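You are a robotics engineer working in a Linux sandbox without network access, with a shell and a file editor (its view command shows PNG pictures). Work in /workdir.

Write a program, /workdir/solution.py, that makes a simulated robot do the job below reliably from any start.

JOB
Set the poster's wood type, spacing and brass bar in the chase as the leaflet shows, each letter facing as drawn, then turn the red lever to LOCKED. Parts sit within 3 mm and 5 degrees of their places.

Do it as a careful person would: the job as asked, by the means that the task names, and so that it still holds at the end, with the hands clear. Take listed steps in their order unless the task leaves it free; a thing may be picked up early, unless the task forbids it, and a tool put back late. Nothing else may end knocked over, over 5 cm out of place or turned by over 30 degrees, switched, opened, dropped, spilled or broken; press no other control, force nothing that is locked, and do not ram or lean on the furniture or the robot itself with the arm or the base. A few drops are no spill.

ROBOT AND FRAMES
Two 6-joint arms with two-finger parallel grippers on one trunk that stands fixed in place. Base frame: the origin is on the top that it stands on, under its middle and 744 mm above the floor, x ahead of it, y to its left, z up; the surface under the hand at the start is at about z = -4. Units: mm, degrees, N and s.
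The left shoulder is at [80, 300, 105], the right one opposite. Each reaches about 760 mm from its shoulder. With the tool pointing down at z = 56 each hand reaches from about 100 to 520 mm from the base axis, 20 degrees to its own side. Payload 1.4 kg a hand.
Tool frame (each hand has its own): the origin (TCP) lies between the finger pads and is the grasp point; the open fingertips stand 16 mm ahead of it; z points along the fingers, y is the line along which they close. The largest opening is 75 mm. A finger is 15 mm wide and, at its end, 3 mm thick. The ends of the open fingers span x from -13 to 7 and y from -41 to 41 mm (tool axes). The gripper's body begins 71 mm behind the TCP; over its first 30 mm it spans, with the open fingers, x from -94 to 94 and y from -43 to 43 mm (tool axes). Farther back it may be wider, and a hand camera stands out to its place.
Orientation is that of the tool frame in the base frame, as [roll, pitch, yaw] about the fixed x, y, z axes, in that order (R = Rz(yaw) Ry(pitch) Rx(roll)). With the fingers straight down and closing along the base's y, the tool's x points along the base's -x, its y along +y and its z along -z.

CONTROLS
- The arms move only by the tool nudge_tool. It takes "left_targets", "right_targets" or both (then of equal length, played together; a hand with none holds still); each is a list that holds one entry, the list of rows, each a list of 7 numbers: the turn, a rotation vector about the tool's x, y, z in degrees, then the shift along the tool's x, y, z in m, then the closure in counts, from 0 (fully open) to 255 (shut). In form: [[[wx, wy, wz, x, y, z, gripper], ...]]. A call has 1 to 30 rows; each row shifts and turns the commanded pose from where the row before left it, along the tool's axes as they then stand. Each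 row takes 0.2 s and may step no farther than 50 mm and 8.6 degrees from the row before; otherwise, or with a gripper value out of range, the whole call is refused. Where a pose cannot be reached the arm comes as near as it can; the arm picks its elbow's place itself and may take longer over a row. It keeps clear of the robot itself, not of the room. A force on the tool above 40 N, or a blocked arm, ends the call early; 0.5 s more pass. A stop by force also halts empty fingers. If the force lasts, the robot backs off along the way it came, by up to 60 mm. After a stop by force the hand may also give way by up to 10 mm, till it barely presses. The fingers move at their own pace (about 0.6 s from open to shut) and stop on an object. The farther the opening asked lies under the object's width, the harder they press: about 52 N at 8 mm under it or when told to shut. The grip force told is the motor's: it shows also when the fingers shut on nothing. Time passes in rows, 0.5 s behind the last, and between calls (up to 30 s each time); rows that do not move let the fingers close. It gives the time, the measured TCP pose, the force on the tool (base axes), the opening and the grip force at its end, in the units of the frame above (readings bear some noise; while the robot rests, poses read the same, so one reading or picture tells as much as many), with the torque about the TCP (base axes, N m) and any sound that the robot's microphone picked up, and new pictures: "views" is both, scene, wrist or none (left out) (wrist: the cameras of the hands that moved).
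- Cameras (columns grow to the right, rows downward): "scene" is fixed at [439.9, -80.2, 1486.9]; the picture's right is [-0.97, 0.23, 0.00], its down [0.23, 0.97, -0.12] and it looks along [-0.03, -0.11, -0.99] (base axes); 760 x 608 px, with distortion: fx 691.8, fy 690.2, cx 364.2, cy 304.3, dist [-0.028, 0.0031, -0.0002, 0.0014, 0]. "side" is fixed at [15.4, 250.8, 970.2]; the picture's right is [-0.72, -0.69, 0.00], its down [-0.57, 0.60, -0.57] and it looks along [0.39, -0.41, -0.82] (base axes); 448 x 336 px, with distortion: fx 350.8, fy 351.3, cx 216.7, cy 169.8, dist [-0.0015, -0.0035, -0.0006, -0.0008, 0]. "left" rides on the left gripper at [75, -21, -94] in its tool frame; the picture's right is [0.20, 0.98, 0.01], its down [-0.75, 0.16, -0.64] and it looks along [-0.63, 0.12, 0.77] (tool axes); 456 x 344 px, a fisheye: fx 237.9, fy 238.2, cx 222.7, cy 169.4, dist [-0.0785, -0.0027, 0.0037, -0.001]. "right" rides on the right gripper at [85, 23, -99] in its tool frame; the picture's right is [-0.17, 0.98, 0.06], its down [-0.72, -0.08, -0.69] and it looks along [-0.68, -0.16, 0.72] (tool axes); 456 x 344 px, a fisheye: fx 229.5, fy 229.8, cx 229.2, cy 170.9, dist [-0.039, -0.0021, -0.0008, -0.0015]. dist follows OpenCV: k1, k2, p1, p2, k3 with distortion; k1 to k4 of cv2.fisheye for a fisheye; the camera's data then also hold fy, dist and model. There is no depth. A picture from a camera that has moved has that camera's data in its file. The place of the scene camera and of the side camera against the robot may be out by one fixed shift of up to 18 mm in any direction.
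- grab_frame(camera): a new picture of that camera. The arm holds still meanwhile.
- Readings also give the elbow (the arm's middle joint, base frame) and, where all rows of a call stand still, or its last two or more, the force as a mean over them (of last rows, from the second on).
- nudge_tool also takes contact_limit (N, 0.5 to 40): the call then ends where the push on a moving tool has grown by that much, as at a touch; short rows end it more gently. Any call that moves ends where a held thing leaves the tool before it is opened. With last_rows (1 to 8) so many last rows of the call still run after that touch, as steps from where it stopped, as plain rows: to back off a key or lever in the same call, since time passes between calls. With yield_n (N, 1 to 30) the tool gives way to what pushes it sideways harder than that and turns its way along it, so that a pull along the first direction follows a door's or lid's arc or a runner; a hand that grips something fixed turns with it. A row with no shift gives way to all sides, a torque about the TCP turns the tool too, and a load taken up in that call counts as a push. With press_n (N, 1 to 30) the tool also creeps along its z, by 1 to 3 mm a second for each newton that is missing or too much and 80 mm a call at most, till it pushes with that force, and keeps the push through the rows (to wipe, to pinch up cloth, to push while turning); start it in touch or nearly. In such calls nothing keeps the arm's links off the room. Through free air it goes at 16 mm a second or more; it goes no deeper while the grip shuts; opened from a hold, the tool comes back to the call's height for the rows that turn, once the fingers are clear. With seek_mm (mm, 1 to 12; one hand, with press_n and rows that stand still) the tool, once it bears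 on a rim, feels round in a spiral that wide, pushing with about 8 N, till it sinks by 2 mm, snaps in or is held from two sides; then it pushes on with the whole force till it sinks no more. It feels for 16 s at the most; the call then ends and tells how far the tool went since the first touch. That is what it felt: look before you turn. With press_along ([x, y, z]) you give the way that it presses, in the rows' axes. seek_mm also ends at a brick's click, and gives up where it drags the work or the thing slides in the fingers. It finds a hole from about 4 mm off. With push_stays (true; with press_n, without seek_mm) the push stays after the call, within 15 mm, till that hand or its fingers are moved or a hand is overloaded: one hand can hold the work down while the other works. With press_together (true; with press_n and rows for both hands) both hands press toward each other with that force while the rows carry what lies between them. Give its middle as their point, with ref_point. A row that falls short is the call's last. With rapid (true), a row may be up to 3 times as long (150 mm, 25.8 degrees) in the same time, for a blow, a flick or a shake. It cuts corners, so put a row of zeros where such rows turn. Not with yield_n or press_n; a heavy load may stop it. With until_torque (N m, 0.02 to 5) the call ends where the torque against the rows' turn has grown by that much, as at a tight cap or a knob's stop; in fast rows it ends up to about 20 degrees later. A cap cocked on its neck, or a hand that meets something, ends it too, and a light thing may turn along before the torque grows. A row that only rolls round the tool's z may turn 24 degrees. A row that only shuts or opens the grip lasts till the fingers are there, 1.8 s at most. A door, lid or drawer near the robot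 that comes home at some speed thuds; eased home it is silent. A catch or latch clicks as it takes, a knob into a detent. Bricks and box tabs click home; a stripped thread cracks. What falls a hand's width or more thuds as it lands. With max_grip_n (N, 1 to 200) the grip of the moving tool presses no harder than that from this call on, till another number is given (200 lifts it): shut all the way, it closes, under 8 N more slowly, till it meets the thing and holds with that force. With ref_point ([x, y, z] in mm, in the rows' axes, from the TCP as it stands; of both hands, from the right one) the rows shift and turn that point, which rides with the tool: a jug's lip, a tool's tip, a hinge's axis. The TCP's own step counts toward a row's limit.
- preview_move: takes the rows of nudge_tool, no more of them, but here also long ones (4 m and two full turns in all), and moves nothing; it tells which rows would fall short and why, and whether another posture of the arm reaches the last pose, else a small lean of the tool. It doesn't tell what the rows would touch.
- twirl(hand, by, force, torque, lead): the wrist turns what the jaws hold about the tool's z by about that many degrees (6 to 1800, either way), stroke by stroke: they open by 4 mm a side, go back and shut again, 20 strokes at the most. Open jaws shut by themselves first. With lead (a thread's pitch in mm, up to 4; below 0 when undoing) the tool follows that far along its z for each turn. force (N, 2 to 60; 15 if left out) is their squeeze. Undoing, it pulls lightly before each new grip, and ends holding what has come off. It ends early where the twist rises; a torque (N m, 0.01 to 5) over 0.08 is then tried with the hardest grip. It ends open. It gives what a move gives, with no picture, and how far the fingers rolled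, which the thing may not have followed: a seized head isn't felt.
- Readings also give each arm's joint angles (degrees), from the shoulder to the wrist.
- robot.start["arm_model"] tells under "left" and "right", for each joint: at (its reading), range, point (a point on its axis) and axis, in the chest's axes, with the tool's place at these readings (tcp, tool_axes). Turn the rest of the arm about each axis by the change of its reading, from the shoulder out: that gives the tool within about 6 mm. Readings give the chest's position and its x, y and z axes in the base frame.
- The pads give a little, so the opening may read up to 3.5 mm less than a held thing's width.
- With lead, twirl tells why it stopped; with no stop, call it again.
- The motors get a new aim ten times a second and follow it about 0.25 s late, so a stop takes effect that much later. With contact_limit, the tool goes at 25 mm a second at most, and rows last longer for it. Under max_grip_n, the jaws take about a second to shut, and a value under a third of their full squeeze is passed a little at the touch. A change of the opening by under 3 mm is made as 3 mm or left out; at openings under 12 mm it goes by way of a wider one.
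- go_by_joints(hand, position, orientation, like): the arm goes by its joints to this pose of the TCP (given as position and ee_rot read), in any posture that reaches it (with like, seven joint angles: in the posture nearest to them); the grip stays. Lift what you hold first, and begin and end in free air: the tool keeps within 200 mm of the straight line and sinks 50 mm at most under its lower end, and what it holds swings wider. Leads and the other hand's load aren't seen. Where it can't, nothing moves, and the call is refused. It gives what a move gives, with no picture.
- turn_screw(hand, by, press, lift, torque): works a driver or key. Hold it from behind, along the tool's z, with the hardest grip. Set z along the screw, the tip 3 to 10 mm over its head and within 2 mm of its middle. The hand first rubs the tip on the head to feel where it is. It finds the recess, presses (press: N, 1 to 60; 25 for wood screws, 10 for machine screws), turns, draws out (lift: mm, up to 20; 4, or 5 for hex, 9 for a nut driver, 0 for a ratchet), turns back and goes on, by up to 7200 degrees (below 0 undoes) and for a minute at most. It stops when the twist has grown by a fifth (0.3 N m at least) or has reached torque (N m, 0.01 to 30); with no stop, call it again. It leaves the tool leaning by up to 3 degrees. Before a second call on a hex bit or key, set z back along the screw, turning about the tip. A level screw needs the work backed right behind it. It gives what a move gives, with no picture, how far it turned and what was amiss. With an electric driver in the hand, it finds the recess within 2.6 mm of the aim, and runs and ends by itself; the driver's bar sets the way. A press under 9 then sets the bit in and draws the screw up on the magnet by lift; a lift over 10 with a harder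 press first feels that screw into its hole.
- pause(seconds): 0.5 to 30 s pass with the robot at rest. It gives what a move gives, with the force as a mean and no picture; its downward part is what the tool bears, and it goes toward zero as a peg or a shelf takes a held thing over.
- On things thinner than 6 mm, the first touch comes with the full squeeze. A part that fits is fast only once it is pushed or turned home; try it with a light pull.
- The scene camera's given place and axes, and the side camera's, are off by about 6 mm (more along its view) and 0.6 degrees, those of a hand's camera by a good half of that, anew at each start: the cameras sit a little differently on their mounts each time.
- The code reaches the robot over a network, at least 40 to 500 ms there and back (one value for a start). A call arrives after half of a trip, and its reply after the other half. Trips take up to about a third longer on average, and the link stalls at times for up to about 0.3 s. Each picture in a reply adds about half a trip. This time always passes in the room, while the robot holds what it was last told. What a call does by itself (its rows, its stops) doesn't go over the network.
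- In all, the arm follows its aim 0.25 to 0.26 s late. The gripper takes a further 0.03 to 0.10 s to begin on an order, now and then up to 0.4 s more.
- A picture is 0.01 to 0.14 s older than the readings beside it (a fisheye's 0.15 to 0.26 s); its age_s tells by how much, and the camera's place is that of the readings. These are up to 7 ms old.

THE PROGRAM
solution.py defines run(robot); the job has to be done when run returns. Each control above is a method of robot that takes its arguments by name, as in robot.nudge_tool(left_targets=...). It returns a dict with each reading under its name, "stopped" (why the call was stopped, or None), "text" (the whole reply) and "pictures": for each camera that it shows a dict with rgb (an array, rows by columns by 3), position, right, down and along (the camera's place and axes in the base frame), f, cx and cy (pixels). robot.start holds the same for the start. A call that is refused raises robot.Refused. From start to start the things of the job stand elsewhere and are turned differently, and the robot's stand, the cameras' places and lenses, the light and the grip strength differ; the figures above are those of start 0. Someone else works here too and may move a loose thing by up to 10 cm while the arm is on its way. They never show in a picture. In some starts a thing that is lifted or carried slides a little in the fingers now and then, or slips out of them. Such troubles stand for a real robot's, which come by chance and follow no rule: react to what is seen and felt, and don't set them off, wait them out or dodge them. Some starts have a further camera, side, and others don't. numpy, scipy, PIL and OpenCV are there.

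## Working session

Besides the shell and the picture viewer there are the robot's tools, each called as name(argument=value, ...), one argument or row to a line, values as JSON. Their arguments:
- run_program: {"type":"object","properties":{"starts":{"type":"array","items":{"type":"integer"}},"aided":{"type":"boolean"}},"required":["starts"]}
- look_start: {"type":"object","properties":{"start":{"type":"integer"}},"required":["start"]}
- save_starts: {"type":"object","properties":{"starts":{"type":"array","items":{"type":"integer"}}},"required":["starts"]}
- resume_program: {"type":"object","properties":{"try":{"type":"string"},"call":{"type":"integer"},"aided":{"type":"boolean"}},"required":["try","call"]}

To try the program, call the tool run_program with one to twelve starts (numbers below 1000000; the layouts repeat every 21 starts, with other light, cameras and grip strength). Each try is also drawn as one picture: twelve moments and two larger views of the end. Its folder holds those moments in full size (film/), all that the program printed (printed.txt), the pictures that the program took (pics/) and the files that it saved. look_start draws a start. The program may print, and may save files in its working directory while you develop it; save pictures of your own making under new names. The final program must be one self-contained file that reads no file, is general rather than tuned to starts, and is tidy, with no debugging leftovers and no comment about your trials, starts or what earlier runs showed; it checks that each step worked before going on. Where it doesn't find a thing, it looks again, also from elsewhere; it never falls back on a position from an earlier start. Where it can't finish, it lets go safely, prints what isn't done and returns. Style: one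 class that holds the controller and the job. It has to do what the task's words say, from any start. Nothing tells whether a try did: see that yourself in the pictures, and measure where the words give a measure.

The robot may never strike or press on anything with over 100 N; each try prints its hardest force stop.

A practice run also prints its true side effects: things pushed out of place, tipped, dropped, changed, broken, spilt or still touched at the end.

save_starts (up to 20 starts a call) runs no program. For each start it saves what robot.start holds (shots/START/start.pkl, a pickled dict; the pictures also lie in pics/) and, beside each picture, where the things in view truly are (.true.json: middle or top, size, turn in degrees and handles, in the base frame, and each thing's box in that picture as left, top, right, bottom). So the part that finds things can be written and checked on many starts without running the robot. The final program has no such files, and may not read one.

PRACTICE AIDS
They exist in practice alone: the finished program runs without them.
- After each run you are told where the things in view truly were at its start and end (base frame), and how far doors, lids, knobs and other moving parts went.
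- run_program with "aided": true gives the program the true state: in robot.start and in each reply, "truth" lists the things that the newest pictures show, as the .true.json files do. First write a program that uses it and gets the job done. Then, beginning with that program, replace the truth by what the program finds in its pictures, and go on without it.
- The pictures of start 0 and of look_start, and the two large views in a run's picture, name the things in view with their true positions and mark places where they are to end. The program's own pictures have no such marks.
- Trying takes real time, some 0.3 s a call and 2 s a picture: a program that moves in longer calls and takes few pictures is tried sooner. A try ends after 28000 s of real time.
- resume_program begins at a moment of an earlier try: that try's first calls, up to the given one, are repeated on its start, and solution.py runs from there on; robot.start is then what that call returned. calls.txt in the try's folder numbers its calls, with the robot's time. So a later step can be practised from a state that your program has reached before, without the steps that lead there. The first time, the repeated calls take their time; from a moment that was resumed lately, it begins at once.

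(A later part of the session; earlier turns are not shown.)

View /workdir/v/a.png

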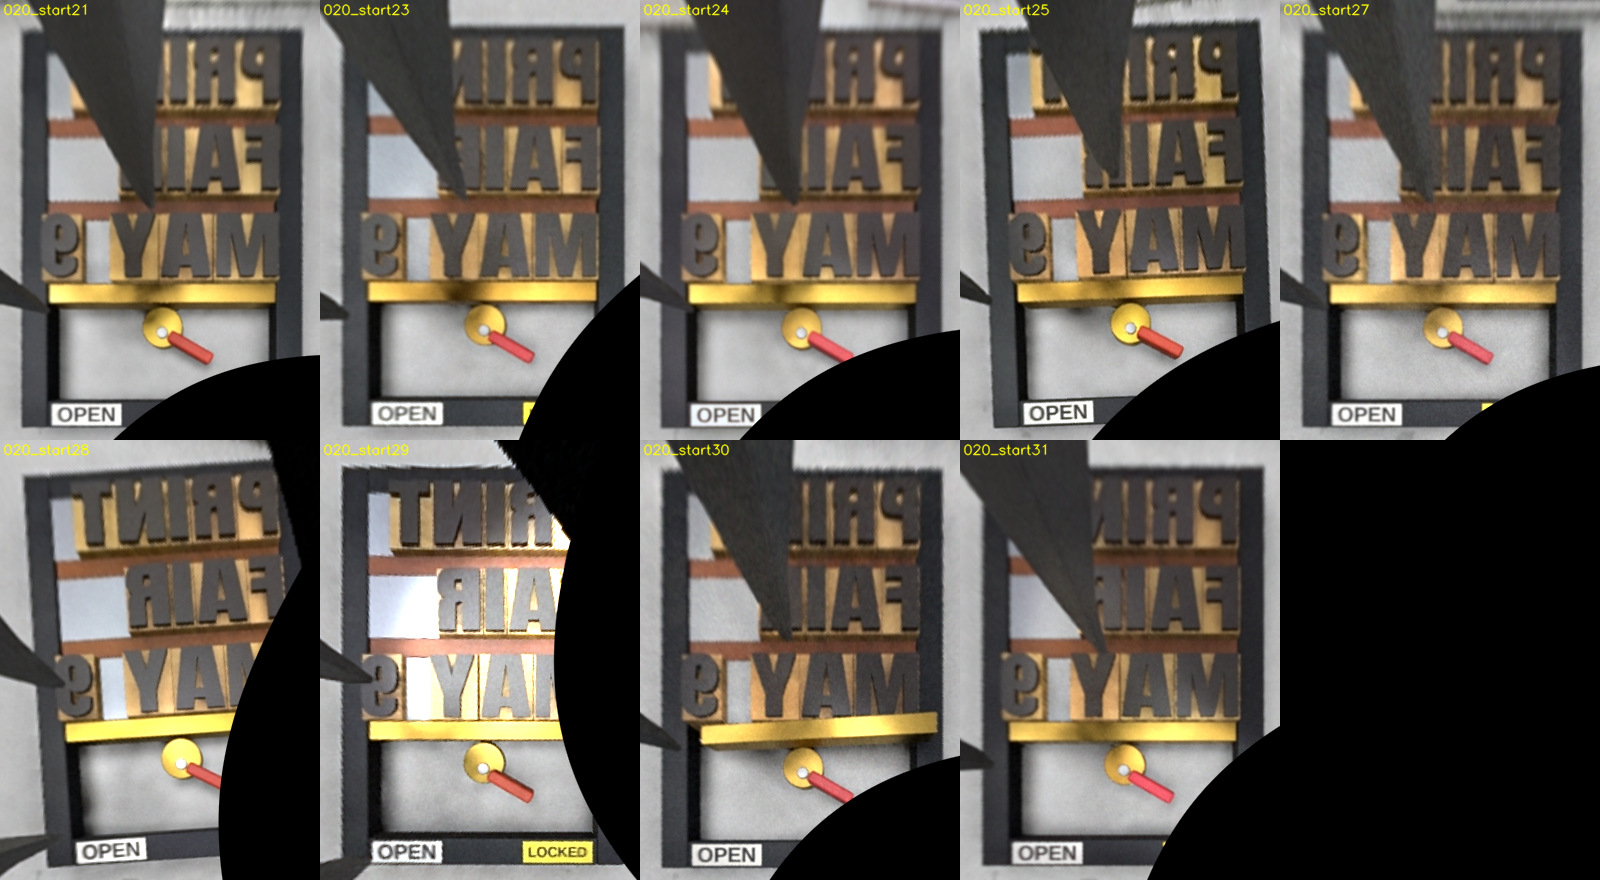

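```bash
cd /workdir && cat src/p0_head.py src/p1_geometry.py src/p2_edges.py src/p3_cards.py
```

```text
"""Sets the poster's type, spacing and brass bar in the chase and locks it."""
import contextlib
import functools
import itertools
import re
from types import SimpleNamespace as Record

import cv2
import numpy as np
from numpy.linalg import norm
from scipy.ndimage import gaussian_filter1d, maximum_filter1d
from scipy.optimize import least_squares
from scipy.spatial.transform import Rotation

DEG = np.pi / 180
JOINTS = [0, 1, 3, 4, 5, 6]
WRIST = (-44, 0, -170)
INNER, WALL, WALL_TOP, WALL_FOOT = np.array([109.05, 72.2]), 16.9, 12.85, -1.3
NORMALS = np.array([[1, 0, 0], [0, 1, 0], [-1, 0, 0], [0, -1, 0.0]])
CORNERS = np.array([[1, -1], [1, 1], [-1, 1], [-1, -1.0]])
EDGE_BIAS = 0.17


# The two cards lean back on stands: width, height and dark patches (middle, height, width, tallness).
CARD_LEAN = 30 * DEG
CARDS = [(430, 310, [(a, b, 44, 58) for a in (-155, -52, 52, 155) for b in (133, 222)]
          + [(-104, 50, 54, 72), (104, 50, 54, 72), (0, 291, 396, 12)]),
         (254, 317, [(0, 143, 208, 279)])]


# Parts: x along the width, y to the top of the letter, z up.
WIDTH = {'P': 25.5, 'R': 28.3, 'I': 14.1, 'N': 31.1, 'T': 27, 'F': 22.7, 'A': 32.6, 'M': 39.7, 'Y': 29.7, '9': 24.1}
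SIZE = {**{letter: (width, 40, 22) for letter, width in WIDTH.items()},
        'narrow': (16.6, 40, 14.1), 'wide': (44.9, 40, 14.1), 'reglet': (142.8, 12, 14.1), 'bar': (142.8, 12, 14.1)}
HALF = {kind: np.array(size) / 2 for kind, size in SIZE.items()}
STRIPS = ('reglet', 'bar')
SPACERS = ('narrow', 'wide')
EITHER_WAY = ('I', 'N') + SPACERS + STRIPS
RELIEF = 2.5
CAP = 19
GLYPH = {
    'I': [[(-6.1, -CAP), (-6.1, CAP), (6.1, CAP), (6.1, -CAP)]],
    'T': [[(-12.4, CAP), (12.4, CAP), (12.4, 11.6), (5.6, 11.6), (5.6, -CAP), (-5.6, -CAP), (-5.6, 11.6),
           (-12.4, 11.6)]],
    'F': [[(10.4, -CAP), (-0.6, -CAP), (-0.6, -2.3), (-9.3, -2.3), (-9.3, 5.3), (-0.6, 5.3), (-0.6, 11.6),
           (-10.4, 11.6), (-10.4, CAP), (10.4, CAP)]],
    'R': [[(13.4, CAP), (13.4, -CAP), (2.3, -CAP), (2.3, -2.8), (-2.3, -3.2), (-2.3, -CAP), (-13.2, -CAP), (-13, -4),
           (-9, 0.5), (-13, 5), (-13, 13), (-10, 17.5), (-4, CAP)],
          [(-2.3, 4.5), (2.3, 4.5), (2.3, 11.7), (-2.3, 11.7)]],
    'P': [[(12, CAP), (12, -CAP), (1, -CAP), (1, -3.5), (-6, -3), (-11.5, 2), (-12, 12), (-9, 17.5), (-3, CAP)],
          [(-2.5, 4), (1, 4), (1, 11.7), (-2.5, 11.7)]],
    'N': [[(-14.7, -CAP), (-14.7, CAP), (-4.7, CAP), (-4.7, 1), (4.5, CAP), (14.7, CAP), (14.7, -CAP), (4.7, -CAP),
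           (4.7, -1), (-4.5, -CAP)]],
    'A': [[(-15.4, -CAP), (-9.3, CAP), (9.3, CAP), (15.4, -CAP), (4.2, -CAP), (3.2, -13), (-3.2, -13), (-4.2, -CAP)],
          [(-2.5, -5.7), (2.5, -5.7), (0, 12)]],
    'M': [[(-19, -CAP), (-19, CAP), (-4, CAP), (0, -1), (4, CAP), (19, CAP), (19, -CAP), (10, -CAP), (10, 6),
           (4, -CAP), (-4, -CAP), (-10, 6), (-10, -CAP)]],
    'Y': [[(-14, CAP), (-3, CAP), (0, 8), (3, CAP), (14, CAP), (5.3, -6), (5.3, -CAP), (-5.3, -CAP), (-5.3, -6)]],
    '9': [[(-11, 11), (-8, 17), (0, CAP), (8, 17), (11, 11), (11, 0), (8, -4.5), (-1.5, -4), (-1.5, -11), (1.5, -11),
           (2, -7.5), (11, -7.5), (10.5, -14), (6, -18.3), (-3, -CAP), (-8.5, -17), (-11, -11)],
          [(-1.7, 2.5), (1.7, 2.5), (1.7, 11.5), (-1.7, 11.5)]],
}

FAMILIES = (tuple(GLYPH), STRIPS, SPACERS)

# Colours are relative to the bare table; TONES turns them into lightness, warmth and tint.
INK = (0.4, 0.38, 0.36)
COLOUR = {**dict.fromkeys(GLYPH, (1.02, 0.85, 0.6)), 'reglet': (0.76, 0.48, 0.37), 'bar': (1.0, 0.79, 0.37)}
GLEAMS, GLARE = (0.65, 0.9, 1.2, 1.9), 1.15
TONES = np.array([[1 / 3, 1 / 3, 1 / 3], [1.5, 0, -1.5], [1, -2, 1]], np.float32).T
FAINT = np.array([0.04, 0.06, 0.08], np.float32)

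# The forme from the far wall to the lever; each line from the robot's right to its left.
FORME = [('P', 'R', 'I', 'N', 'T', 'narrow'), ('reglet',), ('F', 'A', 'I', 'R', 'wide'), ('reglet',),
         ('M', 'A', 'Y', 'narrow', '9'), ('bar',)]
SHORT = 11
BED = 5.2
PIVOT, CAM_TOP, LEVER_TOP, LEVER_WIDTH = np.array([-65.2, 0]), 8.2, 18.3, 6.8
OPEN, LOCKED = 120 * DEG, 240 * DEG

# The hand, in the tool's frame (mm). A finger: z, x of its back edge, its thickness.
FINGER = np.array([(15.5, -3, 2.5), (0, -16, 4.6), (-13, -28, 6.8), (-43, -56, 19.5), (-71, -70, 24)])
FINGER_FRONT = 7.3
PALM = np.array([(-94, y, z) for y in range(-44, 45, 11) for z in (-71, -86, -101)])
PAD = np.array([0.5, 0, 10])
WIDEST = 75
SLACK = np.array([0.18, 0.66, 0.5, 0.35, 0.25, 0.13]) * DEG
BAR_WEIGHT = 2.0
STIFFNESS = np.array([80, 80, 80, 40, 10, 10]) * 1000
TILTS = (0, 10, -10, 20, -20, 28, -28, 36, -33)
PLAY = 0.17 * DEG
FOLDED = np.array([0, 12, 92, 76, 90, 0]) * DEG
STRETCHED = 36 * DEG
BODY_ZONE = 160
HOVER = 42
MAST_LEAN = 15 * DEG


# ---------------------------------------------------------------- geometry


def rot(vector):
    return cv2.Rodrigues(np.asarray(vector, float).reshape(3, 1))[0]


def rotvec(R):
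    return Rotation.from_matrix(R).as_rotvec()


def frame(R=None, p=(0, 0, 0)):
    T = np.eye(4)
    if R is not None:
        T[:3, :3] = R
    T[:3, 3] = p
    return T


def shift(x=0, y=0, z=0):
    return frame(None, (x, y, z))


def turn(x=0, y=0, z=0):
    return frame(rot((x, y, z)))


def twist(x):
    return frame(rot(x[3:6]), x[:3])


def inv(T):
    return frame(T[:3, :3].T, -T[:3, :3].T @ T[:3, 3])


def rescaled(T, factor):
    return frame(T[:3, :3], T[:3, 3] * factor)


def apply(T, points):
    return np.asarray(points, float) @ T[:3, :3].T + T[:3, 3]


def between(A, B):
    """The shift and the turn that lead from A to B, in A's axes."""
    D = inv(A) @ B
    return np.r_[D[:3, 3], rotvec(D[:3, :3])]


def wrap(angle, period=2 * np.pi):
    return (angle + period / 2) % period - period / 2


def yaw_of(T):
    return np.arctan2(-T[0, 1], T[1, 1])


def axes_frame(axes, position):
    U, _, V = np.linalg.svd(np.array(axes, float).T)
    return frame(U @ V, position)


def at_height(xy, z):
    xy = np.asarray(xy, float)
    return np.concatenate([xy, np.full(xy.shape[:-1] + (1,), z)], -1)


def dense(ring, n):
    """A closed ring of points with each side cut into n."""
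    t = np.arange(n)[:, None] / n
    return (ring[:, None] * (1 - t) + np.roll(ring, -1, 0)[:, None] * t).reshape(-1, 3)


def box_distance(points, box):
    """Distance of points from a box (pose of its middle, half sizes); negative inside."""
    pose, half = box
    d = np.abs((points - pose[:3, 3]) @ pose[:3, :3]) - half
    return norm(np.maximum(d, 0), axis=-1) + np.minimum(d.max(-1), 0)


# -------------------------------------------------------------- kinematics


def make_chain(start, hand):
    model = start['arm_model'][hand]
    chest = axes_frame(start['chest axes'], start['chest position'])
    axis = np.array(model['axis'], float)[JOINTS] @ chest[:3, :3].T
    return Record(at=np.radians(model['at'])[JOINTS], range=np.radians(model['range'])[JOINTS],
                  point=apply(chest, np.array(model['point'], float)[JOINTS]),
                  axis=axis / norm(axis, axis=1)[:, None],
                  tool=chest @ axes_frame(model['tool_axes'], model['tcp']))


def links(chain, q):
    """The tool's pose, and a point and the axis of each joint."""
    R, p = np.eye(3), np.zeros(3)
    points, axes = np.zeros((6, 3)), np.zeros((6, 3))
    for j in range(6):
        points[j], axes[j] = R @ chain.point[j] + p, R @ chain.axis[j]
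        R = R @ rot(chain.axis[j] * (q[j] - chain.at[j]))
        p = points[j] - R @ chain.point[j]
    return frame(R, p) @ chain.tool, points, axes


def forward(chain, q):
    return links(chain, q)[0]


def in_range(chain, q, margin=0.005):
    return np.clip(q, chain.range[:, 0] + margin, chain.range[:, 1] - margin)


def inverse(chain, goal, seed=None):
    """Joint angles for a tool pose, near the seed or else with the elbow up; None if there are none."""
    if seed is None:
        wrist = apply(goal, WRIST) - chain.point[0]
        bearing, sense = np.arctan2(wrist[1], wrist[0]), np.sign(chain.axis[0][2])
        seed = [sense * bearing, 0.35, 1.5, 1.2, np.pi / 2, sense * wrap(bearing - yaw_of(goal))]
    q, weight = np.array(seed, float), np.array([1, 1, 1, 200, 200, 200.0])
    for _ in range(20):
        T, points, axes = links(chain, q)
        error = weight * np.r_[goal[:3, 3] - T[:3, 3], rotvec(goal[:3, :3] @ T[:3, :3].T)]
        if np.abs(error).max() < 1e-2:
            q[5] = wrap(q[5])
            return q
        J = np.vstack([np.cross(axes, T[:3, 3] - points).T, axes.T]) * weight[:, None]
        step = np.linalg.solve(J.T @ J + np.eye(6), J.T @ error)
        q += step * min(1, 0.5 / np.abs(step).max())
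    return None


# ----------------------------------------------------------------- cameras


def project(lens, P):
    """Pixels of points given in the camera's frame."""
    k = lens['dist']
    if lens['model'] == 'fisheye':
        r = np.hypot(P[..., 0], P[..., 1]) + 1e-12
        t = np.minimum(np.arctan2(r, P[..., 2]), 1.5)
        gain = t * np.polyval([*k[3::-1], 1], t * t) / r
        x, y = P[..., 0] * gain, P[..., 1] * gain
    else:
        z = np.maximum(P[..., 2], np.hypot(P[..., 0], P[..., 1]) / 1.5 + 1e-6)
        x, y = distort(k, P[..., 0] / z, P[..., 1] / z)
    return np.stack([lens['f'] * x + lens['cx'], lens['fy'] * y + lens['cy']], -1)


def distort(k, a, b):
    r2 = a * a + b * b
    gain = 1 + r2 * (k[0] + r2 * (k[1] + r2 * k[4]))
    return (a * gain + 2 * k[2] * a * b + k[3] * (r2 + 2 * a * a),
            b * gain + k[2] * (r2 + 2 * b * b) + 2 * k[3] * a * b)


def rays(lens, uv):
    """Directions of pixels, in the camera's frame."""
    uv, k = np.asarray(uv, float), lens['dist']
    x, y = (uv[..., 0] - lens['cx']) / lens['f'], (uv[..., 1] - lens['cy']) / lens['fy']
    if lens['model'] == 'fisheye':
        t = d = np.hypot(x, y) + 1e-12
        for _ in range(10):
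            t = np.minimum(d / np.polyval([*k[3::-1], 1], t * t), 1.5)
        return np.stack([x * np.sin(t) / d, y * np.sin(t) / d, np.cos(t)], -1)
    a, b = x, y
    for _ in range(8):
        u, v = distort(k, a, b)
        a, b = a + x - u, b + y - v
    d = np.stack([a, b, np.ones_like(a)], -1)
    return d / norm(d, axis=-1, keepdims=True)


def pixels(view, points):
    return project(view.lens, apply(inv(view.pose), points))


def on_plane(view, uv, z):
    """Where pixels meet the level plane at z; far away for those that look up."""
    d = rays(view.lens, uv) @ view.pose[:3, :3].T
    return view.pose[:3, 3] + d * ((z - view.pose[2, 3]) / np.minimum(d[..., 2], -1e-3))[..., None]


def sample(image, uv, border=0):
    uv = np.asarray(uv, np.float32)
    return cv2.remap(image, uv[..., 0], uv[..., 1], cv2.INTER_LINEAR, borderValue=(border,) * 4)


def blur(image, sigma):
    return cv2.GaussianBlur(np.asarray(image, np.float32), (0, 0), sigma)


def disc(radius):
    return cv2.getStructuringElement(cv2.MORPH_ELLIPSE, (2 * int(radius) + 1,) * 2)


def grow(mask, radius):
    return cv2.dilate(mask.astype(np.uint8), disc(radius)) > 0


# ------------------------------------------------- dark edges: chase, fingers


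def find_edges(view, T, P, along, outward, reach):
    """The dark-to-light edges near the projected points: pixels, normals, found, in sight."""
    u = project(view.lens, apply(T, P))
    t = project(view.lens, apply(T, P + 0.1 * along)) - u
    t /= norm(t, axis=1)[:, None] + 1e-12
    n = np.c_[-t[:, 1], t[:, 0]]
    n *= np.sign((n * (project(view.lens, apply(T, P + 0.1 * outward)) - u)).sum(1))[:, None]
    s = np.arange(-reach - 4, reach + 4.01, 0.5)
    line = u[:, None] + n[:, None] * s[None, :, None]
    profile = sum(sample(view.gray, line + k * t[:, None]) for k in (-1, 0, 1)) / 3
    hidden = maximum_filter1d(sample(view.hidden.astype(np.float32), line, 1) > 0, 11, axis=1)
    slope = 2 * gaussian_filter1d(profile, 1.6, axis=1, order=1)
    score = np.where(hidden | (np.roll(profile, 6, axis=1) > 0.5), 0, slope)
    score[:, :7] = score[:, -7:] = 0
    i, row = np.clip(score.argmax(1), 1, len(s) - 2), np.arange(len(u))
    a, b, c = slope[row, i - 1], slope[row, i], slope[row, i + 1]
    offset = s[i] + 0.25 * (a - c) / np.minimum(a - 2 * b + c, -1e-9)
    in_sight = ~hidden[:, len(s) // 2]
    found = in_sight & (score[row, i] > 0.035) & (b >= a) & (b >= c)
    return u + n * np.where(found, offset + EDGE_BIAS, 0)[:, None], n, found, in_sight


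def pose_jacobian(lens, T, P):
    """Pixels of a thing's points, and how they go with its shift and turn in its own axes."""
    Q = apply(T, P)
    u = project(lens, Q)
    A = np.stack([(project(lens, Q + 0.01 * T[:3, k]) - u) / 0.01 for k in range(3)], -1)
    return u, np.concatenate([A, np.cross(P[:, None], A)], -1)


def fit_edges(view, camera, edges, sigma, reaches):
    """Refines a camera's pose against a dark thing; sigma is the doubt in it, in the camera's axes."""
    x, prior, to_camera = np.zeros(6), np.diag(1 / np.square(sigma)), inv(camera)
    for reach in reaches:
        P, along, outward = edges((camera @ inv(twist(x)))[:3, 3])
        P, along, outward = apply(to_camera, P), along @ camera[:3, :3], outward @ camera[:3, :3]
        seen, n, found, in_sight = find_edges(view, twist(x), P, along, outward, reach)
        for spread in (reach / 2, reach / 4, reach / 6, reach / 6):
            u, J = pose_jacobian(view.lens, twist(x), P)
            J, miss = np.einsum('ni,nij->nj', n, J), ((u - seen) * n).sum(1)
            weight = found / (spread ** 2 + miss ** 2)
            info = J.T @ (J * weight[:, None])
            x -= np.linalg.solve(info + prior, J.T @ (weight * miss) + prior @ x)
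    hits = (found & (np.abs(miss) < 0.7)).sum()
    return Record(pose=camera @ inv(twist(x)), info=info, hits=hits, share=hits / max(in_sight.sum(), 1))


def chase_edges(eye):
    """Points on the inner and outer outline of the chase's frame as the eye sees it, in units."""
    P, along, outward = [], [], []
    for side, outer in itertools.product(range(4), (0, 1)):
        n, t, sense = NORMALS[side], NORMALS[(side + 1) % 4], 2 * outer - 1
        away, length = np.roll(INNER + outer * WALL, side)
        face_shows = (eye @ n - away) * sense > 0
        for k in np.linspace(-0.9, 0.9, int(length / 2.5)):
            labelled = side == 2 and abs(k) > 0.22 and not face_shows
            if not labelled:
                P.append(n * away + t * length * k + [0, 0, WALL_FOOT * outer if face_shows else WALL_TOP])
                along.append(t)
                outward.append(n * sense)
    return np.array(P), np.array(along), np.array(outward)


def top_view(view, image, z, half, step, border=0):
    """The image as it lies on a level plane round the origin; rows run along x."""
    grid = np.stack(np.meshgrid(*[np.arange(-h, h + step / 2, step) for h in half], indexing='ij'), -1)
    return sample(image, pixels(view, at_height(grid, z)), border), grid


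def find_chase(view, span, swing):
    """The camera's rough pose, in units, against the dark frame that fits best round the origin."""
    step, best = 4, (-1, None, None)
    gray = np.where(view.hidden, 0.6, np.minimum(view.gray, 0.8)).astype(np.float32)
    gray, grid = top_view(view, gray, 10, (span + 160,) * 2, step, 0.6)
    within = (np.abs(grid).max(-1) <= span).astype(np.uint8)
    local = np.stack(np.meshgrid(*[np.arange(-50, 51) * step] * 2, indexing='ij'), -1)
    for scale, yaw in itertools.product(np.arange(0.85, 1.3, 0.04), np.arange(-swing, swing + 1, 3) * DEG):
        depth = (np.abs(local @ turn(z=yaw)[:2, :2]) / scale - INNER).max(-1)
        wall, bed, round_it = (depth > 0) & (depth < WALL), depth < -3, np.abs(depth - WALL - 9) < 6
        pattern = bed / bed.sum() / 2 + round_it / round_it.sum() / 2 - wall / wall.sum()
        _, score, _, (column, row) = cv2.minMaxLoc(cv2.filter2D(gray, -1, pattern), within)
        if score > best[0]:
            best = (score, shift(*grid[row, column], 10 - WALL_TOP * scale) @ turn(z=yaw), scale)
    return rescaled(inv(best[1]) @ view.pose, 1 / best[2])


def finger_edges(_eye):
    """Points on the outline of the fully open fingers as the hand's camera sees it."""
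    lines = [((7.27, 1.98, 13.7), (7.29, 6.67, -12.77), np.linspace(0.08, 0.92, 10), (0, 1, 0)),
             ((7.29, 6.67, -12.77), (7.36, 18.79, -42), np.linspace(0.08, 0.85, 12), (0, 1, 0)),
             ((-1.9, -0.78, 15.53), (-15.61, -0.76, 0.39), np.linspace(0.25, 0.8, 4), (0, -1, 0)),
             ((-15.61, -0.76, 0.39), (-56.81, 2, -45), np.linspace(0.05, 0.9, 16), (0, -1, 0)),
             ((7.27, 0, 13.7), (7.27, 1.98, 13.7), (0.3, 0.5), (0, 0, 1))]
    one = np.array([(a + t * np.subtract(b, a) + (0, WIDEST / 2, 0), np.subtract(b, a) / 10, outward)
                    for a, b, shares, outward in lines for t in shares])
    return np.concatenate([one, one * (1, -1, 1)]).transpose(1, 0, 2)


@functools.lru_cache(maxsize=64)
def finger_points(opening):
    """Points on the surface of each finger."""
    z = np.array([15.5, 12, 8, 4, 0, -4, -8, -13, -20, -30, -43, -57, -71])
    back, thick = (np.interp(-z, -FINGER[:, 0], FINGER[:, k]) for k in (1, 2))
    one = np.array([(x, opening / 2 + y, z[i]) for i in range(len(z))
                    for x in np.linspace(back[i], FINGER_FRONT, 4) for y in (0, thick[i])])
    return np.array([one, one * (1, -1, 1)])


@functools.lru_cache(maxsize=None)
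def upright(tilt):
    """The tool's pose with its fingertips on the origin, pointing down and by tilt degrees ahead."""
    T = turn(y=np.pi - tilt * DEG)
    return shift(-apply(T, PAD)[0], 0, -apply(T, finger_points(0))[..., 2].min()) @ T


def clearance(points, boxes):
    middle = points.reshape(-1, 3).mean(0)
    return min([50] + [box_distance(points, box).min() for box in boxes if box_distance(middle, box) < 150])


def finger_clearance(tool, opening, boxes):
    return clearance(apply(tool, np.vstack([*finger_points(opening), PALM])), boxes)


def find_cards(view):
    """The leaning cards in an overhead view, as boxes."""
    step = 6
    gray = np.where(view.hidden, 0.65, np.clip(blur(view.gray, 1), 0.45, 0.8)).astype(np.float32)
    rise, across = np.meshgrid(np.arange(-24, 372, step), np.arange(-900, 900, step), indexing='ij')
    plane = np.stack([0 * rise, across, rise], -1)
    patterns = []
    for (k, (width, height, patches)), size in itertools.product(enumerate(CARDS), np.arange(0.76, 1.13, 0.04)):
        middle = int(size * width / 2 / step)
        a, b = np.meshgrid(np.arange(-middle, middle + 1) * step / size, rise[rise[:, 0] < size * height, 0] / size)
        dark = np.any([(np.abs(a - x) < w / 2) & (np.abs(b - y) < h / 2) for x, y, w, h in patches], 0)
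        patterns.append((k, middle, np.array([3, size * width / 2, size * height / 2]), blur(~dark, 0.7)))
    best = {}
    for x, yaw in itertools.product(range(40, 360, 7), np.arange(-24, 25, 3) * DEG):
        foot = turn(z=yaw) @ shift(x) @ turn(y=CARD_LEAN)
        face = sample(gray, pixels(view, apply(foot, plane)), 0.65)
        for k, middle, half, pattern in patterns:
            score = cv2.matchTemplate(face[:len(pattern)], pattern, cv2.TM_CCOEFF_NORMED)[0]
            if score.max() > best.get(k, [0.4])[0]:
                best[k] = (score.max(), (foot @ shift(0, across[0, score.argmax() + middle], half[2]), half))
    return [box for _, box in best.values()]


def box_corners(box):
    pose, half = box
    return apply(pose, np.vstack([at_height(CORNERS, -1), at_height(CORNERS, 1)]) * half)
```

```bash
cd /workdir && cat src/p4_parts.py
```

```text
# ------------------------------------------------------- parts in pictures


def make_view(picture, pose, scale, doubt):
    """A picture with its camera's pose; doubt is how far heights in it may be out."""
    rgb = picture['rgb'].astype(np.float32)
    grid = np.stack(np.meshgrid(np.arange(rgb.shape[1]), np.arange(rgb.shape[0])), -1)
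    rim = (norm(grid - (picture['cx'], picture['cy']), axis=-1) > 0.96 * picture['f']) & (picture['model'] == 'fisheye')
    return Record(lens=picture, pose=pose, scale=scale, doubt=doubt, rgb=rgb, gray=rgb.mean(2), hidden=rim,
                  rays=rays(picture, grid), close=picture['model'] == 'fisheye')


def level(view, table):
    """Makes the view's colours relative to the bare table, which is the lighter half of the given pixels."""
    colours = view.rgb[table]
    low, high = np.percentile(colours.sum(1), (55, 90))
    rgb = view.rgb / np.median(colours[(colours.sum(1) >= low) & (colours.sum(1) <= high)], 0)
    small = cv2.resize(rgb, None, fx=0.25, fy=0.25, interpolation=cv2.INTER_AREA)
    free = cv2.resize(view.hidden.astype(np.float32), small.shape[1::-1], interpolation=cv2.INTER_AREA) == 0
    white = np.ones_like(small)
    for tolerance, dimmest, width in ((0.15, 0.55, 12), (0.09, 0.7, 6), (0.06, 0.8, 4)):
        light, warmth, tint = np.moveaxis(small / white @ TONES, -1, 0)
        bare = free & (np.hypot(warmth, tint) < tolerance) & (light > dimmest) & (light < 2 - dimmest)
        white = (blur(small * bare[..., None], width) + 0.01 * white) / (blur(bare, width)[..., None] + 0.01)
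    view.gray, view.image = rgb.mean(2), rgb / cv2.resize(white, rgb.shape[1::-1])
    view.tones = blur(view.image, 0.7) @ TONES


@functools.lru_cache(maxsize=None)
def faces(kind, sides):
    """A part's faces from back to front: labels 1 to 3 by their axis, 4 and 5 for the flank and face of the glyph."""
    low, high = -HALF[kind], HALF[kind] - [0, 0, RELIEF * (kind in GLYPH)]
    body = []
    for axis in np.flatnonzero(sides):
        corners = np.roll(at_height(CORNERS, sides[axis]), axis + 1, axis=1)
        body.append((int(axis) + 1, [dense(np.where(corners > 0, high, low), 12 if kind in STRIPS else 3)]))
    glyph = [(label, [dense(at_height(ring, high[2] + RELIEF * rise), 2) for ring in GLYPH[kind]])
             for label, rise in ((4, 0), (4, 0.5), (5, 1)) if kind in GLYPH]
    ordered = body + glyph if sides[2] > 0 else glyph + body
    ends = iter(np.cumsum([len(ring) for _, rings in ordered for ring in rings]))
    spans = [(label, [np.s_[end - len(ring):end] for ring, end in zip(rings, ends)]) for label, rings in ordered]
    return np.vstack([ring for _, rings in ordered for ring in rings]), spans


def render(kind, eye, to_pixels, shape, fine):
    """The share of each pixel that each of a part's five kinds of face covers."""
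    points, spans = faces(kind, tuple(np.sign(eye) * (np.abs(eye) > HALF[kind])))
    uv = np.round(((np.clip(to_pixels(points), -3000, 3000) + 0.5) * fine - 0.5) * 16).astype(np.int32)
    labels = np.zeros((shape[0] * fine, shape[1] * fine), np.uint8)
    for label, rings in spans:
        cv2.fillPoly(labels, [uv[ring] for ring in rings], label, shift=4)
    labels = cv2.erode(labels, None) if fine > 2 else labels
    return np.stack([cv2.resize(cv2.compare(labels, k, cv2.CMP_EQ), shape[::-1], interpolation=cv2.INTER_AREA)
                     for k in range(1, 6)], -1).astype(np.float32) / 255


def usual_colours(kind, pose, gleam=1):
    light = 0.55 + (gleam - 0.55) * np.abs(pose[2, [0, 1, 2, 2, 2]])
    return np.minimum(np.array([COLOUR[kind]] * 3 + [INK] * 2) * light[:, None], GLARE).astype(np.float32)


def draw(view, kind, pose, softness):
    """The part as it would look there, in the colours that suit the picture best."""
    T = rescaled(inv(view.pose) @ pose, 1 / view.scale)
    uv = project(view.lens, dense(box_corners((T, HALF[kind])), 4))
    pad = 7 + 4 * softness
    low, high = np.clip([uv.min(0) - pad, uv.max(0) + pad], 0, view.gray.shape[::-1]).astype(int)
    if (high - low).min() < 8:
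        return None
    crop = np.s_[low[1]:high[1], low[0]:high[0]]
    seen, free = view.image[crop], ~view.hidden[crop]
    cover = blur(render(kind, inv(T)[:3, 3], lambda P: project(view.lens, apply(T, P)) - low, free.shape, 4), 0.8)
    body = cover.sum(2)
    use = free & (blur(body, 0.7 + softness) > 0.02)
    if (body * free).sum() < 15:
        return None
    outside = ((blur(body, 0.7) < 0.03) & free) + np.float32(1e-6)
    ground = blur(seen * outside[..., None], 2.5) / blur(outside, 2.5)[..., None]
    A, y = cover[use], (seen - (1 - body)[..., None] * ground)[use]
    weight, usual = np.ones((len(A), 1), np.float32), usual_colours(kind, pose)
    for _ in range(2):
        colours = np.linalg.solve(A.T @ (A * weight) + 0.5 * np.eye(5), A.T @ (y * weight) + 0.5 * usual)
        weight = 1 / (1 + ((A @ colours - y) ** 2).sum(1, keepdims=True) / 0.15 ** 2)
    drawn = cover @ colours.astype(np.float32) + (1 - body)[..., None] * ground
    return Record(T=T, low=low, seen=seen, drawn=drawn, use=use, free=free, cover=cover, body=body, ground=ground,
                  colours=colours, usual=usual)


def fit_part(view, kind, guess, sigma, steps=(2, 1.5, 1, 0.7, 0.7, 0.7)):
    """Refines a part's pose on the picture; sigma is the doubt in the guess, in the part's axes."""
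    if kind in SPACERS:
        return fit_spacer(view, kind, guess, sigma)
    x, prior, half, pose = np.zeros(6), np.diag(1 / np.square(sigma)), HALF[kind], guess
    for softness in steps:
        d = draw(view, kind, pose, softness)
        if d is None:
            return None
        error = blur((d.drawn - d.seen) * d.free[..., None], softness)[d.use]
        down, right = np.gradient(blur(d.drawn, softness), axis=(0, 1))
        eye = inv(d.T)[:3, 3]
        ray = rays(view.lens, np.argwhere(d.use)[:, ::-1] + d.low) @ d.T[:3, :3] + 1e-9
        a, b = (-half - eye) / ray, (half - eye) / ray
        depth = np.minimum(np.minimum(a, b).max(1), np.maximum(a, b).min(1))
        flow = pose_jacobian(view.lens, d.T, np.clip(eye + ray * depth[:, None], -half, half))[1]
        J = -(right[d.use][:, :, None] * flow[:, None, 0] + down[d.use][:, :, None] * flow[:, None, 1]).reshape(-1, 6)
        square = (error ** 2).sum(1)
        weight = np.repeat(1 / (np.median(square) + square / 9 + 1e-5), 3) / (4 + 12 * softness ** 2)
        x -= np.linalg.solve(J.T @ (J * weight[:, None]) + prior, J.T @ (weight * error.ravel()) + prior @ x)
        pose = guess @ twist(np.r_[x[:3] * view.scale, x[3:]])
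    return rate(view, kind, pose)


def rate(view, kind, pose):
    """How much of the picture the part explains (gain), and what share it leaves unexplained (misfit)."""
    d = draw(view, kind, pose, 0)
    if d is None:
        return None
    lights = np.arange(0.5, 2.4 if kind == 'bar' else 1.7, 0.02)
    lit = np.minimum(d.usual * lights[:, None, None], GLARE if kind == 'bar' else 2)
    best = norm(lit - d.colours, axis=2).argmin(0)
    colours = (0.3 * d.colours + 0.7 * lit[best, range(5)]).astype(np.float32)
    shade = np.clip(d.ground.mean(2, keepdims=True), 0.75, 1.1)
    drawn = d.cover @ colours + (1 - d.body)[..., None] * shade
    bare, left = ((blur((d.seen - other) * d.free[..., None], 0.8)[d.use] @ TONES) ** 2 for other in (shade, drawn))
    return Record(kind=kind, pose=pose, gain=bare.sum() - 3 * left.sum(), misfit=left.sum() / bare.sum(),
                  hue_misfit=left[:, 1].sum() / bare[:, 1].sum(), shown=(d.body * d.free).sum() / d.body.sum())


def block_edges(kind, eye):
    """Short pieces of the edges of a plain block that the eye sees, each as five points."""
    half, pieces = HALF[kind], []
    for axis, corner in itertools.product(range(3), at_height(CORNERS, 0)):
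        middle, count = np.roll(corner, axis + 1) * half, int(np.ceil(half[axis] / 5))
        if (middle * (eye - middle) > 0).any():
            shares = np.linspace(-0.85, 0.85, 5 * count).reshape(count, 5, 1)
            pieces.append(middle + shares * half * np.eye(3)[axis])
    return np.vstack(pieces)


def fit_spacer(view, kind, guess, sigma):
    """Steel can have the table's own colour, so it is fitted and rated by its sharp edges."""
    pieces = block_edges(kind, (inv(guess) @ view.pose)[:3, 3] / view.scale) * view.scale
    hidden = view.hidden.astype(np.float32)
    random, x, spread, pose = np.random.default_rng(0), np.zeros(6), np.eye(6) / 3, guess
    for _ in range(3):
        uv = pixels(view, apply(pose, pieces))
        length = norm(uv[:, -1] - uv[:, 0], axis=1)
        across = (uv[:, -1] - uv[:, 0])[:, ::-1] * (1, -1) / length[:, None]
        lines = uv[:, :, None] + across[:, None, None] * np.arange(-60, 61)[:, None] / 4
        profiles, covered = (sum(sample(image, lines[:, k], 1) for k in range(5)) / 5 for image in (view.tones, hidden))
        steps = sum(np.roll(profiles, 4 * k, 1) * weight for k, weight in ((-3, 1 / 3), (-1, -1), (1, 1), (3, -1 / 3)))
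        free, strength = maximum_filter1d(covered, 17) == 0, ((steps / FAINT) ** 2).sum(2)
        strength = np.where(free, strength / ((0.15 if view.close else 0.3) + 3 * np.percentile(strength, 30)), 1)
        scores = np.log1p(strength) * length[:, None] / 5
        scores[:, :12] = scores[:, -12:] = 0
        J = np.einsum('ni,nij->nj', across, pose_jacobian(view.lens, inv(view.pose) @ pose, pieces[:, 2])[1]) * sigma
        origin = x
        for _ in range(3):
            tries = random.multivariate_normal(x, spread, 3000)
            places = np.clip(np.round(4 * (tries - origin) @ J.T) + 60, 0, 120).astype(int)
            best = tries[np.argsort((tries ** 2).sum(1) - scores[range(len(pieces)), places].sum(1))[:60]]
            x, spread = best[:20].mean(0), 1.5 * np.cov(best.T)
        pose = guess @ twist(x * sigma)
    weight = length * free[:, 60]
    missing = weight @ (1 / (1 + strength[:, 59:62].max(1)))
    uv = pixels(view, apply(pose, dense(at_height(CORNERS / 2, 1), 3) * HALF[kind] * view.scale))
    light, warmth, _ = sample(view.tones, uv[None])[0].T
    unlike = ((light < 0.5) | (np.abs(warmth + 0.1) > 0.25)) & (sample(hidden, uv[None], 1)[0] == 0)
    return Record(kind=kind, pose=pose, gain=weight.sum() - 2.5 * missing, misfit=(missing + 1) / (weight.sum() + 1),
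                  hue_misfit=unlike.sum() / 6, shown=weight.sum() / length.sum())


def grain(image):
    """How clearly an edge runs through each pixel, as a vector at twice its angle."""
    down, right = np.gradient(blur(image, 0.6) - blur(image, 2.5), axis=(0, 1))
    a, b, c = (blur(product.sum(2), 0.6) for product in (right ** 2, down ** 2, right * down))
    return np.dstack([a - b, 2 * c]) / (a + b + 0.06)[..., None]


def guesses(view, spot, reach, kinds):
    """For each kind and way round, the pose on the table that best matches the picture round the spot."""
    step, found = 1.8 * view.scale, []
    eye = view.pose[:3, 3]
    free = (~view.hidden).astype(np.float32)
    image = blur(view.image - 1, max(0.3, 0.4 * step * view.lens['f'] / norm(eye - spot)))
    for kind in kinds:
        half = HALF[kind] * view.scale
        top = spot[2] + 2 * half[2]
        n = int(norm(half[:2]) / step + 2 * half[2] * min(norm((eye - spot)[:2]) / (eye[2] - spot[2]), 1) / step) + 2
        m = int((reach + half[0] * (kind in STRIPS)) / step)
        grid = spot[:2] + step * np.stack(np.meshgrid(*[np.arange(-n - m, n + m + 1)] * 2), -1)
        uv = pixels(view, at_height(grid, top))
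        seen, weight = sample(image, uv), sample(free, uv)
        if kind in SPACERS:
            layers, weight = [grain(seen @ TONES / FAINT)], cv2.erode(weight, None)
        else:
            layers = [seen @ TONES, ((seen @ TONES) ** 2).sum(2)]
        layers = np.dstack(layers + [np.ones_like(weight)]) * weight[..., None]

        def flatten(points):
            way = apply(pose, points * view.scale) - eye
            return (eye[:2] + way[:, :2] * ((top - eye[2]) / way[:, 2:]) - spot[:2]) / step + n

        best = []
        for yaw in range(0, 180 if kind in EITHER_WAY else 360, 4 if kind in STRIPS else 12 if kind in GLYPH else 9):
            pose = shift(*spot) @ shift(z=half[2]) @ turn(z=yaw * DEG)
            cover = render(kind, apply(inv(pose), eye) / view.scale, flatten, (2 * n + 1,) * 2, 2)
            gains = [cv2.matchTemplate(layers, pattern, cv2.TM_CCORR) for pattern in patterns(kind, pose, cover)]
            _, gain, _, (column, row) = cv2.minMaxLoc(np.max(gains, 0))
            best.append((gain, kind, shift(*(grid[row + n, column + n] - spot[:2])) @ pose))
        peaks = maximum_filter1d([gain for gain, _, _ in best], 5, mode='wrap')
        found += [guess for guess, peak in zip(best, peaks) if guess[0] == peak]
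    return sorted(found, key=lambda g: -g[0])


def patterns(kind, pose, cover):
    """What guesses matches with the picture: a spacer's edges, or the colours of another part with its shadow."""
    if kind in SPACERS:
        edges = grain(3 * cover)
        yield np.dstack([edges, -0.35 * norm(edges, axis=2)])
        return
    cover = blur(cover, 0.7)
    body = cover.sum(2)
    for gleam in GLEAMS if kind == 'bar' else (1,):
        drawn = (cover @ (usual_colours(kind, pose, gleam) - 1) - (0.4 * blur(body, 3) * (1 - body))[..., None]) @ TONES
        yield np.dstack([4 * drawn, -body, -2 * (drawn ** 2).sum(2)])


def identify(view, spot, reach, kinds):
    """The best fitting parts round a spot on the table, best first."""
    rough = guesses(view, spot, reach, kinds)
    rough = [g for g in rough[:8] if g[0] > rough[0][0] - 0.3 * abs(rough[0][0]) and (g[0] > 0 or g[1] not in SPACERS)]
    fits = [fit_part(view, kind, pose, (6, 6, view.doubt, 0.01, 0.01, 0.2)) for _, kind, pose in rough]
    return sorted(filter(None, fits), key=lambda fit: -fit.gain)


def box_outline(view, box):
    """Mask of the pixels whose rays meet a box, and how far off they meet it."""
    pose, half = box
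    depth = np.full(view.gray.shape, np.inf, np.float32)
    uv = pixels(view, dense(box_corners(box)[[0, 1, 2, 3, 0, 4, 5, 6, 7, 4]], 8))
    low, high = np.clip([uv.min(0) - 2, uv.max(0) + 3], 0, depth.shape[::-1]).astype(int)
    crop = np.s_[low[1]:high[1], low[0]:high[0]]
    T = inv(pose) @ view.pose
    ray = view.rays[crop] @ T[:3, :3].T + 1e-9
    a, b = (-half - T[:3, 3]) / ray, (half - T[:3, 3]) / ray
    near, far = np.minimum(a, b).max(-1), np.maximum(a, b).min(-1)
    depth[crop] = np.where((near < far) & (far > 0), near, np.inf)
    return np.isfinite(depth), depth


def screened(view, others, own=None):
    """The view with other things hidden, except where they lie behind the box own."""
    mine = np.inf if own is None else box_outline(view, own)[1]
    covered = np.zeros_like(view.hidden)
    for box in others:
        covered |= box_outline(view, box)[1] < mine
    return Record(**{**vars(view), 'hidden': view.hidden | grow(covered, 1)})


def plausible(fit):
    return fit is not None and fit.shown > 0.3 and fit.misfit < 0.3 and fit.hue_misfit < 0.5


def find_parts(view, region, floor):
    """The parts that lie on the plane z = floor within a region of the picture."""
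    light, warmth, _ = np.moveaxis(blur(view.tones, 2), -1, 0)
    zoom = min(view.pose[2, 3] / view.lens['f'] / 1.8, 1)
    edges = norm(grain(cv2.resize(view.tones / FAINT, None, fx=zoom, fy=zoom, interpolation=cv2.INTER_AREA)), axis=2)
    edges = cv2.resize(edges, light.shape[::-1]) * ~grow(view.hidden | (warmth > 0.2) | (light < 0.5), 3 / zoom)
    parts = []
    for strength, kinds, tries in ((warmth / 0.12, (*GLYPH, *STRIPS), 40), (blur(edges, 5 / zoom) / 0.35, SPACERS, 15)):
        strength = strength * (region & ~grow(view.hidden, 3))
        for _ in range(tries):
            _, peak, _, seed = cv2.minMaxLoc(strength)
            if peak < 1:
                break
            spot = on_plane(view, seed, floor + 12)
            strength[grow(box_outline(view, (shift(*spot), 12 + 8 * (kinds == SPACERS)))[0], 1)] = 0
            fits = identify(view, at_height(spot[:2], floor), 28, kinds)
            if DEBUG: DEBUG.append((seed, peak, fits, kinds))
            if fits and plausible(fits[0]) and (fits[0].shown > 0.72 or kinds != SPACERS):
                fits[0].rivals = {fit.kind for fit in fits if fit.gain > 0.8 * fits[0].gain}
                parts.append(fits[0])
                view = screened(view, [(fits[0].pose, HALF[fits[0].kind] * view.scale)])
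                strength[grow(view.hidden, 3)] = 0
    return parts
```

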